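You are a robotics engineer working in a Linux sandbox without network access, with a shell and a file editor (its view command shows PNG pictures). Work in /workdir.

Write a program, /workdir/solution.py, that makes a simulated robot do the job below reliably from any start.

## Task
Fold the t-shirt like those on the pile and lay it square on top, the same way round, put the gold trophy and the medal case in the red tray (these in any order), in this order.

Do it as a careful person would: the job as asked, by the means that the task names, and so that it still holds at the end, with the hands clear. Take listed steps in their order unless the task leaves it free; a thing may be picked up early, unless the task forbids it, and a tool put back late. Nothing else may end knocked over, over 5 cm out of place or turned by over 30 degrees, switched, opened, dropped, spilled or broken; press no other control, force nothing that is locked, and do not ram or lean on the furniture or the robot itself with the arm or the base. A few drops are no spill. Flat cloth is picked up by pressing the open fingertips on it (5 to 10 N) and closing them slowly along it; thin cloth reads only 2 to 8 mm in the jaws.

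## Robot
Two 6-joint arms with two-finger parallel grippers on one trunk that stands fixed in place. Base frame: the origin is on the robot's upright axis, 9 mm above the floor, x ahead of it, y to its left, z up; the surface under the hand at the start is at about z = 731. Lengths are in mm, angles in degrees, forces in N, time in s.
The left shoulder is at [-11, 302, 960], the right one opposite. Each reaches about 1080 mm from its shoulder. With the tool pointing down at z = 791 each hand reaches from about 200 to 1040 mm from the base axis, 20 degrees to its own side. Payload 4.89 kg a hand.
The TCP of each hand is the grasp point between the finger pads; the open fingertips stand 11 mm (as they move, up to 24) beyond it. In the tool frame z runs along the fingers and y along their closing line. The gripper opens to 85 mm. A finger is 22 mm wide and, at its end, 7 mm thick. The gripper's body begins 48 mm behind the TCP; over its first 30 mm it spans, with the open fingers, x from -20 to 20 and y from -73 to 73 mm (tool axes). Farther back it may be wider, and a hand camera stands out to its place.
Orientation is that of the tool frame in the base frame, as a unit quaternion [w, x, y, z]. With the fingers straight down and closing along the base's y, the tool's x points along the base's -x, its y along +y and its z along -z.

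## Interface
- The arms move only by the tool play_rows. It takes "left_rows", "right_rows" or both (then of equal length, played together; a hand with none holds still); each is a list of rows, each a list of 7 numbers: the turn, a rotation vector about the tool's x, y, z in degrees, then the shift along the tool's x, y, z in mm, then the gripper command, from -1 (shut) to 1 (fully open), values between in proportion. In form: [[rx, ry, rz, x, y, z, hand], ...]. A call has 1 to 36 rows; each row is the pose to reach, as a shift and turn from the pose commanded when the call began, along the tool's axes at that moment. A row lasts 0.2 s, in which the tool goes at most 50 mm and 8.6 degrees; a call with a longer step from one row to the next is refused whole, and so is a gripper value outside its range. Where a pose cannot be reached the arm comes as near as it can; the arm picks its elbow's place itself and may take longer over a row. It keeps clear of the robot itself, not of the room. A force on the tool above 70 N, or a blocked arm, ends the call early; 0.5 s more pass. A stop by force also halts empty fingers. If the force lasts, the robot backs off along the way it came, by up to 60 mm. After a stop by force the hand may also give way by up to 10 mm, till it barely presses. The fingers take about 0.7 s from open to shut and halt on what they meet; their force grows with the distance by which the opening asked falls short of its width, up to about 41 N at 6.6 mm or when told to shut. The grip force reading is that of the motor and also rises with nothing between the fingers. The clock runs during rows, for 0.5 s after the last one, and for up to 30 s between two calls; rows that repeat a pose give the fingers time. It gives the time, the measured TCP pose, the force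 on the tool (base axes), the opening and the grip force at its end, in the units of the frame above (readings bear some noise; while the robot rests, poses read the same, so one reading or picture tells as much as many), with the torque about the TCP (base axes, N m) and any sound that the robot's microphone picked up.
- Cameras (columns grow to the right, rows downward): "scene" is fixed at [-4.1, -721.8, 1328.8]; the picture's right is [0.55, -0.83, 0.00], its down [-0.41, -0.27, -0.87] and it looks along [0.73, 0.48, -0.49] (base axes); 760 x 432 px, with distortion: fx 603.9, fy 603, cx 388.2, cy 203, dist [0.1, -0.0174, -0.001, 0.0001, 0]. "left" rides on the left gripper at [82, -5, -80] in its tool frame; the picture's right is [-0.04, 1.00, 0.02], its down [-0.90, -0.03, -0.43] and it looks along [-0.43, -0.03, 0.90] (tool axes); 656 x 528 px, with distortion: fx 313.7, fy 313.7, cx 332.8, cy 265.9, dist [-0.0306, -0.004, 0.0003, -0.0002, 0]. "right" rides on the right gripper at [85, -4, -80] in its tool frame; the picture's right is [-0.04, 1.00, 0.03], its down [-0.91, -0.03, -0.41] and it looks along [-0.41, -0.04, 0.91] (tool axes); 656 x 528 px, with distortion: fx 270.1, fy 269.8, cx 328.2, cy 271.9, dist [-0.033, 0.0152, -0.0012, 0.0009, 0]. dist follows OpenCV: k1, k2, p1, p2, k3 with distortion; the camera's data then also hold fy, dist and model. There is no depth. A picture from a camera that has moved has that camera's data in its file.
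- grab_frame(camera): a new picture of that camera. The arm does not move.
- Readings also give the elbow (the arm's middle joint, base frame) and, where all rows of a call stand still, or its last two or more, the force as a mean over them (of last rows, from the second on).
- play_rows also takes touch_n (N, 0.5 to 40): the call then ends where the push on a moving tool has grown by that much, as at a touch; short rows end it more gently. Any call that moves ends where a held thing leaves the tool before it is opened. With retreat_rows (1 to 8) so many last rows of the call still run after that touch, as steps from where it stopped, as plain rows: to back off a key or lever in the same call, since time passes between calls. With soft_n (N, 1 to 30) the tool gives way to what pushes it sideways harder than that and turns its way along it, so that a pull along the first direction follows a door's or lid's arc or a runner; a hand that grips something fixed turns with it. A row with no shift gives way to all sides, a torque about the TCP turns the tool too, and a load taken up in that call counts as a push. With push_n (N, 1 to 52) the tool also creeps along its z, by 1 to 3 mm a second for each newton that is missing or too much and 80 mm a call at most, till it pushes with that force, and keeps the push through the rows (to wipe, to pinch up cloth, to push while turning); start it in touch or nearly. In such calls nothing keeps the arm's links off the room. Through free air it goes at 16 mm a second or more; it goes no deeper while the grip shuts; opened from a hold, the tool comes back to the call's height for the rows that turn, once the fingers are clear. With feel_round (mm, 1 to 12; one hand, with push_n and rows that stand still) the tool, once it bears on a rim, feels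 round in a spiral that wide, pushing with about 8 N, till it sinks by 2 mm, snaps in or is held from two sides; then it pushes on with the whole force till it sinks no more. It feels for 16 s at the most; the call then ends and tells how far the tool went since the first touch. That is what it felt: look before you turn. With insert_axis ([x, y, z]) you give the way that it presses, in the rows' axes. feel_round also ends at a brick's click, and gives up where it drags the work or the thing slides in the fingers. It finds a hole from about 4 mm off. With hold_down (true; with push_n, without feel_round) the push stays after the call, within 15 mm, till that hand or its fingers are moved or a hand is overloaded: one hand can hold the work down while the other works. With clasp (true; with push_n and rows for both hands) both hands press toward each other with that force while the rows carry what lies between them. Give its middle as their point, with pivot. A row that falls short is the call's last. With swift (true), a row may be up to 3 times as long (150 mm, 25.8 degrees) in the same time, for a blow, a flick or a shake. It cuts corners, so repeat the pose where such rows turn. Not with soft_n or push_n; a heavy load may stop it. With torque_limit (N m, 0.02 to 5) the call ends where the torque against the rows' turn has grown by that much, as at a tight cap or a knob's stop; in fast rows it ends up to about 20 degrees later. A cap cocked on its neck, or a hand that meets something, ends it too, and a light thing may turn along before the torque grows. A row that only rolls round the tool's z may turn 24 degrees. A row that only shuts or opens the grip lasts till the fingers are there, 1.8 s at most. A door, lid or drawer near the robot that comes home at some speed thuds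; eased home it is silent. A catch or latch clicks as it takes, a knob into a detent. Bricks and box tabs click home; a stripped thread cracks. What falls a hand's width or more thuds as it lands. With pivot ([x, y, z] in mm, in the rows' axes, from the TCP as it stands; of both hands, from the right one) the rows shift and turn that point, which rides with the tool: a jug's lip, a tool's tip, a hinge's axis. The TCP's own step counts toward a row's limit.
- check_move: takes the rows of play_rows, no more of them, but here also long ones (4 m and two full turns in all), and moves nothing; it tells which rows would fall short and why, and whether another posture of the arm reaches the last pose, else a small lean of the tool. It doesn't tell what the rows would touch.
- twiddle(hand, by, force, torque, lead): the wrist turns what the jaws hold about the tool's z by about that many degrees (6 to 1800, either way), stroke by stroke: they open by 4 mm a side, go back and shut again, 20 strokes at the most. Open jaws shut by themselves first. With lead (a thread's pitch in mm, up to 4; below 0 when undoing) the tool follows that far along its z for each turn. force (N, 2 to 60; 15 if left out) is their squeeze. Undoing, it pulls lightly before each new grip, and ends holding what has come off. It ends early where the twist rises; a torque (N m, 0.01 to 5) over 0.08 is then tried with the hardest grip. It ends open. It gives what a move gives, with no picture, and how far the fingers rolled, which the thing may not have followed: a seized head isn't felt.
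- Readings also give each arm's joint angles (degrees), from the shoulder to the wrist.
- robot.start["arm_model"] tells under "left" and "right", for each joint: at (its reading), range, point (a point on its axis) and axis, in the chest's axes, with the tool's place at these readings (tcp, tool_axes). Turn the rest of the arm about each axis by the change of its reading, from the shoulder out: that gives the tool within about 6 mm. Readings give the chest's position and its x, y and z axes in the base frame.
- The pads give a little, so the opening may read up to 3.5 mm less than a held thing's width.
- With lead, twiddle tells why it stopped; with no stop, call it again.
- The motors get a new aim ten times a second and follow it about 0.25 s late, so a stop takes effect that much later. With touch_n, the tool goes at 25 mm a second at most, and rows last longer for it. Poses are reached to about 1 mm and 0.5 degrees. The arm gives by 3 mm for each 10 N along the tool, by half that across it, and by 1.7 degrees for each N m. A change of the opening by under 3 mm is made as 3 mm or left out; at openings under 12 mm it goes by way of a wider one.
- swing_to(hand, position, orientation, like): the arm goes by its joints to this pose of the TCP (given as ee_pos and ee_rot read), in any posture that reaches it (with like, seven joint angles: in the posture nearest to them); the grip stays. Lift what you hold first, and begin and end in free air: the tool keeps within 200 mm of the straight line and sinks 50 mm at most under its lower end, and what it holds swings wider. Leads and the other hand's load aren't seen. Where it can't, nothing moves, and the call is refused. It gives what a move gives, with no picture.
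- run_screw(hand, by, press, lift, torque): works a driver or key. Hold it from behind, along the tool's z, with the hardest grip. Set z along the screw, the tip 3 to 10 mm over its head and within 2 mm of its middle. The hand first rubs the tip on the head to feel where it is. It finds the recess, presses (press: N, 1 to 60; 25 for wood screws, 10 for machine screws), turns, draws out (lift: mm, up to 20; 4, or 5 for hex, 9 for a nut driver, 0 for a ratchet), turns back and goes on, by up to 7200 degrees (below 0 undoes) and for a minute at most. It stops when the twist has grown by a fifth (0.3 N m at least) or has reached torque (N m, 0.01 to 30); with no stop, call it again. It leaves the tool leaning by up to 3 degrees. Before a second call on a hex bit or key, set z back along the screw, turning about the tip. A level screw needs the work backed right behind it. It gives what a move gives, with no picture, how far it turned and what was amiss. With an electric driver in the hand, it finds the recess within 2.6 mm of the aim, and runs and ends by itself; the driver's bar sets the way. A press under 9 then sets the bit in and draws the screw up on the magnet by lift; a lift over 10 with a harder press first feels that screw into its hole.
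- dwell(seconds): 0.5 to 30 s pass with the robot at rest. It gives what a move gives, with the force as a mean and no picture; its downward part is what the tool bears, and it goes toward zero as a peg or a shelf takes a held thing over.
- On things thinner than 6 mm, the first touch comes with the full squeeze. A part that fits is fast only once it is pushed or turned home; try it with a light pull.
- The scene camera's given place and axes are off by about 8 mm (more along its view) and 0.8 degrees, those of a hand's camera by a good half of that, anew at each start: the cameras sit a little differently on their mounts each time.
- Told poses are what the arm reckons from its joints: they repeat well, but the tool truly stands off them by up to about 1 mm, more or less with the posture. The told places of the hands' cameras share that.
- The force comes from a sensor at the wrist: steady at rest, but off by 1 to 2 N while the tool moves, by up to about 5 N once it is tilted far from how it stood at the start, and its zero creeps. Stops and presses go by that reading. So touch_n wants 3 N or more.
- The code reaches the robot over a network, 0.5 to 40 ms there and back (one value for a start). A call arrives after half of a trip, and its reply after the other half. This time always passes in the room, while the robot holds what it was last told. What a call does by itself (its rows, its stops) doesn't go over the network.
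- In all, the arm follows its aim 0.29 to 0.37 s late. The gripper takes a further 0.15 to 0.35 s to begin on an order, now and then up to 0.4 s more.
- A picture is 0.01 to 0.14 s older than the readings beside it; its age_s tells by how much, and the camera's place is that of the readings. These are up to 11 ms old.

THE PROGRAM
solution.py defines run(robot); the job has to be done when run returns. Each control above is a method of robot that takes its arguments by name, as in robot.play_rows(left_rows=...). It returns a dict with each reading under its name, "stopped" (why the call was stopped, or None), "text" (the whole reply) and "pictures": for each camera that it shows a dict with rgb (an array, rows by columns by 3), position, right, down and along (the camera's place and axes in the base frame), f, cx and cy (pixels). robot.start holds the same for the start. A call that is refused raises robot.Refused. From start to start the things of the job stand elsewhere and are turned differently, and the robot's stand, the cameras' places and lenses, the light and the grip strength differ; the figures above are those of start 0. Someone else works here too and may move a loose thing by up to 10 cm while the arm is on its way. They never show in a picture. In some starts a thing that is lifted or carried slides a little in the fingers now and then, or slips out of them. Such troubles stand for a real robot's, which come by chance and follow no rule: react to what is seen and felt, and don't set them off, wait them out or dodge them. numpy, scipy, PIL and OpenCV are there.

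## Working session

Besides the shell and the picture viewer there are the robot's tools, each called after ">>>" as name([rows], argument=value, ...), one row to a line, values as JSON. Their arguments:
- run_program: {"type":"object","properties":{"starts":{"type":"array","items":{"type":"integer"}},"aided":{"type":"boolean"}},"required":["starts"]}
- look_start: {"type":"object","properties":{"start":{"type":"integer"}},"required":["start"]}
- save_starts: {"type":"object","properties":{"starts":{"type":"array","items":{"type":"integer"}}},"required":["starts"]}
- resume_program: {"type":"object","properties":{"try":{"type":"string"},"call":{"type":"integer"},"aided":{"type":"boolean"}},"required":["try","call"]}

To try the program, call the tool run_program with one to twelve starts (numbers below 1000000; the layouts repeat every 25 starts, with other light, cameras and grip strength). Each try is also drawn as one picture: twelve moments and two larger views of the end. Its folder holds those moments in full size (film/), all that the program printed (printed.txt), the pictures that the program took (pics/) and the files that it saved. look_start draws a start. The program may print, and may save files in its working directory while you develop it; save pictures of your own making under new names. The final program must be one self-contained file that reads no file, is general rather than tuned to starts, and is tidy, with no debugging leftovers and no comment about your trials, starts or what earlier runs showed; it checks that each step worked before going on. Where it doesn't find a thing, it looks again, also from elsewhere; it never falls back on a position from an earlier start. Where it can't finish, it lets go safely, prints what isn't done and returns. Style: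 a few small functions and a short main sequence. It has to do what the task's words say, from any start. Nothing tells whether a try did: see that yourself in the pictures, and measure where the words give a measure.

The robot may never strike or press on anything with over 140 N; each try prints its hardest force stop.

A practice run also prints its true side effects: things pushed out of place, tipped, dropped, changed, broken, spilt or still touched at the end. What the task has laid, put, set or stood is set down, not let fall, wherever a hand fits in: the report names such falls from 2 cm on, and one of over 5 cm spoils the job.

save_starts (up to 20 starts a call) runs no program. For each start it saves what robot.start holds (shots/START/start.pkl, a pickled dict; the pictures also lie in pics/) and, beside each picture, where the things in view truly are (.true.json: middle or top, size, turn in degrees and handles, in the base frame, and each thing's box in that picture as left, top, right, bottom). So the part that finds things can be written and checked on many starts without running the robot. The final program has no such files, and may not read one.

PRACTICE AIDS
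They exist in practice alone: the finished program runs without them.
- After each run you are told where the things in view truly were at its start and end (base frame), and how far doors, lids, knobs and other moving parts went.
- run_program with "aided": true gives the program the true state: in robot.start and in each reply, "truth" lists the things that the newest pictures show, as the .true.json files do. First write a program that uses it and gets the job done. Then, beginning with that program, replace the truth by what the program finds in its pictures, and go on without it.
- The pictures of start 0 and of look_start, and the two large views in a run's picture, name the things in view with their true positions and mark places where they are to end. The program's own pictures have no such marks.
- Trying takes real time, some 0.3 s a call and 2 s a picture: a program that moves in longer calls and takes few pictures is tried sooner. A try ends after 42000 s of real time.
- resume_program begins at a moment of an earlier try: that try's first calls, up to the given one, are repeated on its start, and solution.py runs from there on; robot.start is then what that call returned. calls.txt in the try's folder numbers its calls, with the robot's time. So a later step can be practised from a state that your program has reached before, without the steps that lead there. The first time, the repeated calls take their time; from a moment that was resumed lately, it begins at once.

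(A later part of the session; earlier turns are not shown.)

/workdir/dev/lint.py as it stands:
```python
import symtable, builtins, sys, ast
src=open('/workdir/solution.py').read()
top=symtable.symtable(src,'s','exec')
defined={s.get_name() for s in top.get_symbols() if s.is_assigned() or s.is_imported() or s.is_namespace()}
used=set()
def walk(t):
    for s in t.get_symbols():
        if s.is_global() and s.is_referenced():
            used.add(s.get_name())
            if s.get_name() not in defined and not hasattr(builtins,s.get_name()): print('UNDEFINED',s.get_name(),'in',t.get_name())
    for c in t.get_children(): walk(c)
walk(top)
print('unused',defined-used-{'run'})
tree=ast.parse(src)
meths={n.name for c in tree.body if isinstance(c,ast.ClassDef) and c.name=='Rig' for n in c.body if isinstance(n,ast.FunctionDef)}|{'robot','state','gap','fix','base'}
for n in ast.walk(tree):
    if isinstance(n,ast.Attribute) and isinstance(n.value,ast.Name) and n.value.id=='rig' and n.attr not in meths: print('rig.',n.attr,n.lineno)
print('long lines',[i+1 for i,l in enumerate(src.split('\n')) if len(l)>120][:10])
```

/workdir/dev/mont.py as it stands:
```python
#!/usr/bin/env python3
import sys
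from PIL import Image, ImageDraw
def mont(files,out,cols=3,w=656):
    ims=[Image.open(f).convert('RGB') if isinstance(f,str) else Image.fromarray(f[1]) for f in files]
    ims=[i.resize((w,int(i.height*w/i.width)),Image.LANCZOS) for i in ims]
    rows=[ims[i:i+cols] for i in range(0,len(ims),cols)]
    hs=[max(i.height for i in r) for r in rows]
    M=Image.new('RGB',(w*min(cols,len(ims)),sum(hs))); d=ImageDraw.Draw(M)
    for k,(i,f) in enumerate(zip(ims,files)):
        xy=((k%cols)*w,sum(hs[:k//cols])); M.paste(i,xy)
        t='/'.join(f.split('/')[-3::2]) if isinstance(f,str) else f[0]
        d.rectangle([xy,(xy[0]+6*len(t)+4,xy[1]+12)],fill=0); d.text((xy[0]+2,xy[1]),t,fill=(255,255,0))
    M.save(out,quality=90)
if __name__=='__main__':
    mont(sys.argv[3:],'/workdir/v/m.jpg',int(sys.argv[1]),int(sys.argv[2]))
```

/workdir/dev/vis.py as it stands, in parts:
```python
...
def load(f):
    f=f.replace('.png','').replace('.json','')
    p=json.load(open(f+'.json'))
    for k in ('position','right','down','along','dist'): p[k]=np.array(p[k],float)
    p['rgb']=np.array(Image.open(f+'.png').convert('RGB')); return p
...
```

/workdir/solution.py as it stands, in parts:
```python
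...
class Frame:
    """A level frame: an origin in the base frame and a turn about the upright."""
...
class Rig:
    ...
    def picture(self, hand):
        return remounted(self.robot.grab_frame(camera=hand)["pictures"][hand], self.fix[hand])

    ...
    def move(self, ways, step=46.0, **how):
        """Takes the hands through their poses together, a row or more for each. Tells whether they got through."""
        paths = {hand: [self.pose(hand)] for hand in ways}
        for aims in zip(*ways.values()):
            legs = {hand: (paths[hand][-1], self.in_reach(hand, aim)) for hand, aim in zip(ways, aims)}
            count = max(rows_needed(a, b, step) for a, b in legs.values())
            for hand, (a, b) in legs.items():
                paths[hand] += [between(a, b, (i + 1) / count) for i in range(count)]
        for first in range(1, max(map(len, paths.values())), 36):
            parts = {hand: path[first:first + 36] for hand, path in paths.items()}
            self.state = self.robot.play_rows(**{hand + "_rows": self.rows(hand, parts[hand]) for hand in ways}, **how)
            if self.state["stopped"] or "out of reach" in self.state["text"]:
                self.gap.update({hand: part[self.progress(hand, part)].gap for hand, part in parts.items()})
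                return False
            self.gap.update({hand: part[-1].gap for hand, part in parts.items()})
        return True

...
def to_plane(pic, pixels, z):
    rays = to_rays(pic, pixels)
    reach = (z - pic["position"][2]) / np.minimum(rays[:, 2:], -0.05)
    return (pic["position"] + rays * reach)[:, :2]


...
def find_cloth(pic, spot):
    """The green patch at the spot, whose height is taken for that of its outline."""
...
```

View /workdir/v/m.jpg

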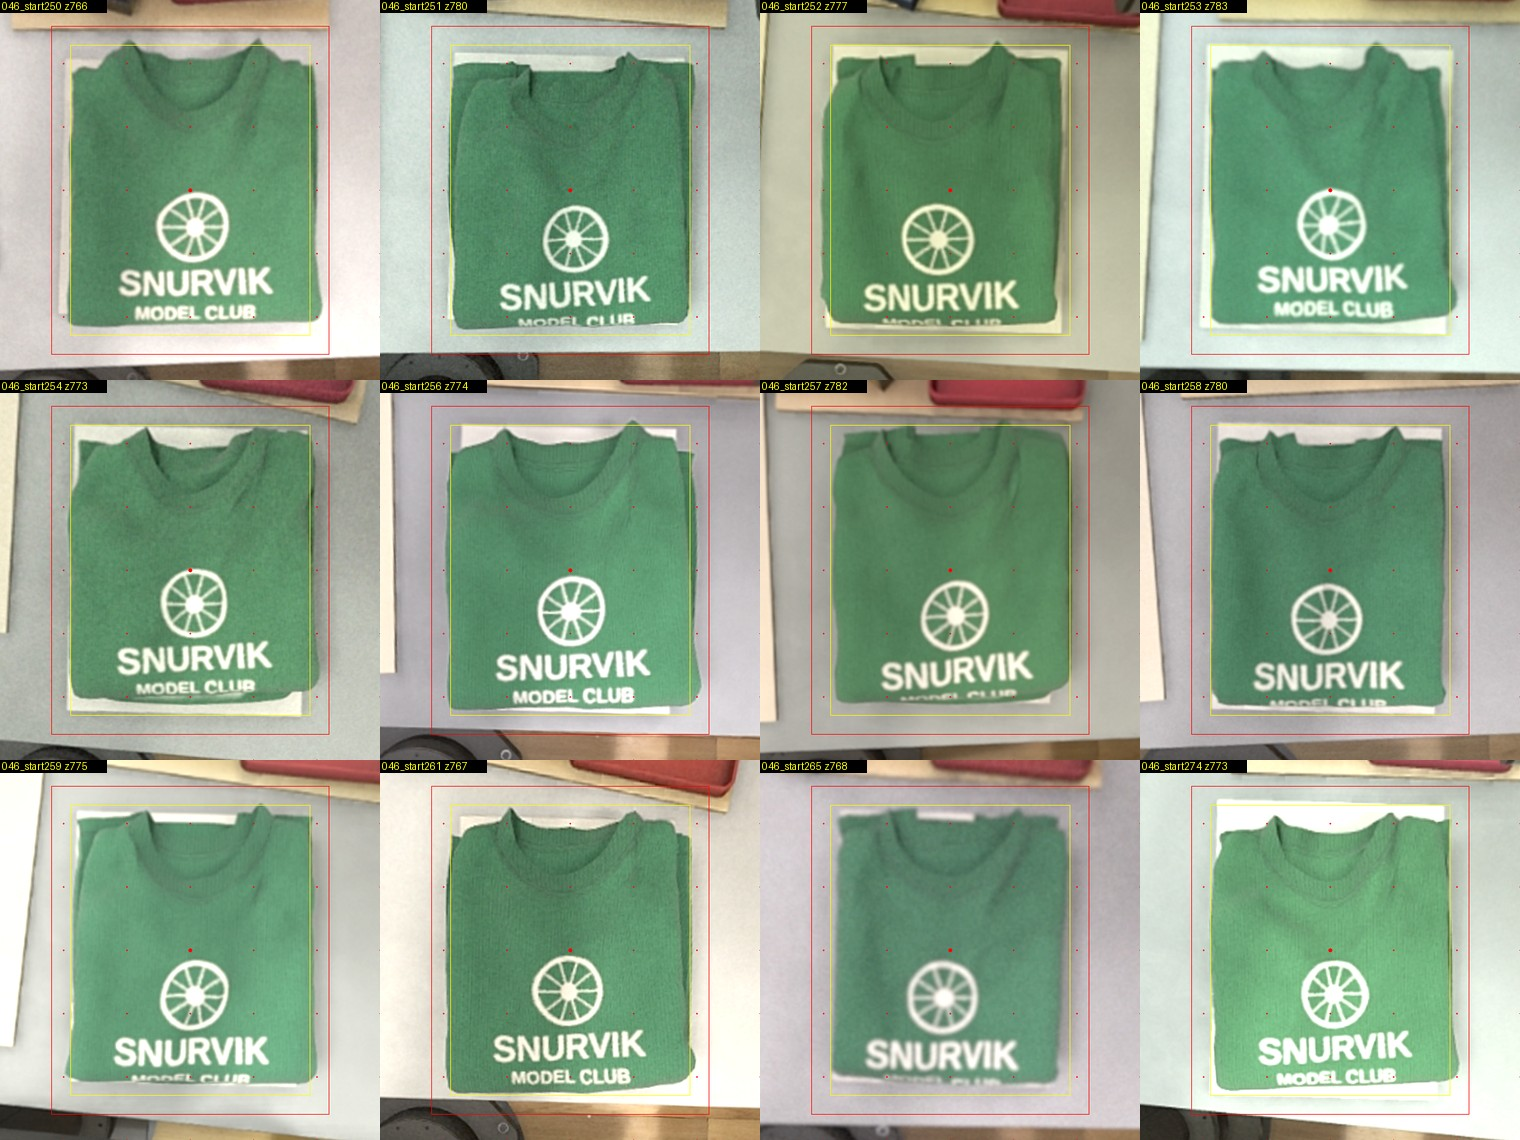

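```bash
cd /workdir/dev && tail -36 ../runs/046_start252/calls.txt | sed 's/play_rows/p/; s/grab_frame/G/' | tr '\n' ';'; python3 - <<'E'
from vis import *
F=sorted(glob.glob('/workdir/runs/046_start252/pics/*right.png'))[-10:]
G=sorted(glob.glob('/workdir/runs/045_start214/pics/*left.png'))[-9:-3]
mont([(f[18:26]+' '+os.path.basename(f),load(f)['rgb']) for f in F+G],'/workdir/v/m.jpg',4,380)
E
md5sum ../solution.py
```

```text
88 197.7 s p;89 197.7 s G;90 199.0 s p;91 199.0 s G;92 200.6 s p;93 200.6 s G;94 202.1 s p;95 202.2 s G;96 204.1 s p;97 204.1 s G;98 208.2 s p;99 208.2 s G;100 211.0 s p;101 214.1 s p;102 215.9 s p;103 218.8 s p;104 220.4 s p;105 224.1 s p;106 224.2 s G;107 225.9 s p;108 225.9 s G;109 227.7 s p;110 227.7 s G;111 232.5 s p;112 232.6 s G;113 235.3 s p;114 238.6 s p;115 241.0 s p;116 244.8 s p;117 247.1 s p;118 248.7 s p;119 252.2 s p;120 252.2 s G;121 254.0 s p;122 254.0 s G;123 256.4 s p;1e801024be60b2d840b11f4e5f998bd1  ../solution.py
```

View /workdir/v/m.jpg

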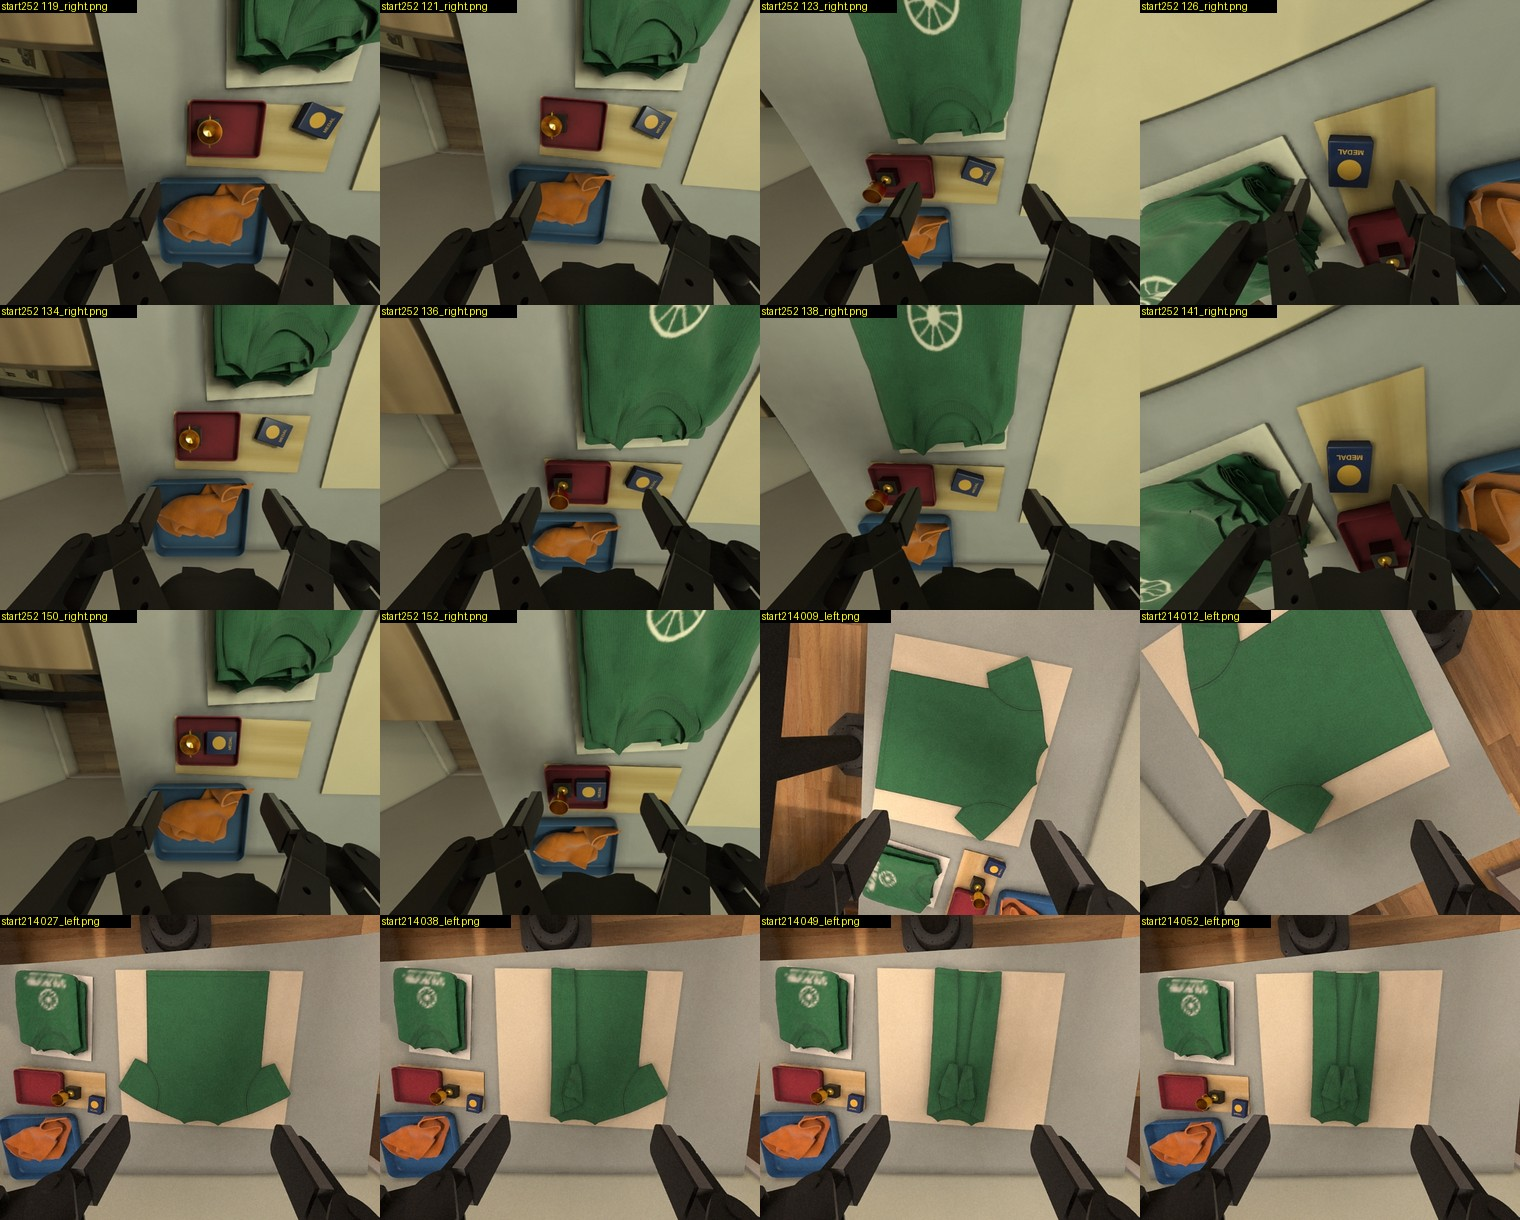

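```bash
cd /workdir/dev && python3 - <<'E'
import sys; sys.path.insert(0,'/workdir')
from vis import *
import solution as S
for f in sorted(glob.glob('/workdir/runs/045_start214/pics/*left.png'))[-4:]:
    p=load(f); c=S.to_plane(p,[[p['cx'],p['cy']-30]],756)[0]
    print(os.path.basename(f),(2*S.find_cloth(p,S.Frame([*c,756],0)).half).round())
E
cd .. && python3 dev/lint.py && grep -n -i -E "debug|truth|trial|open\(|imwrite|start [0-9]" solution.py; md5sum solution.py
```

```text
052_left.png [453. 180.]
063_left.png [447. 186.]
074_left.png [227. 191.]
083_left.png [224. 194.]
unused set()
long lines []
1e801024be60b2d840b11f4e5f998bd1  solution.py
```

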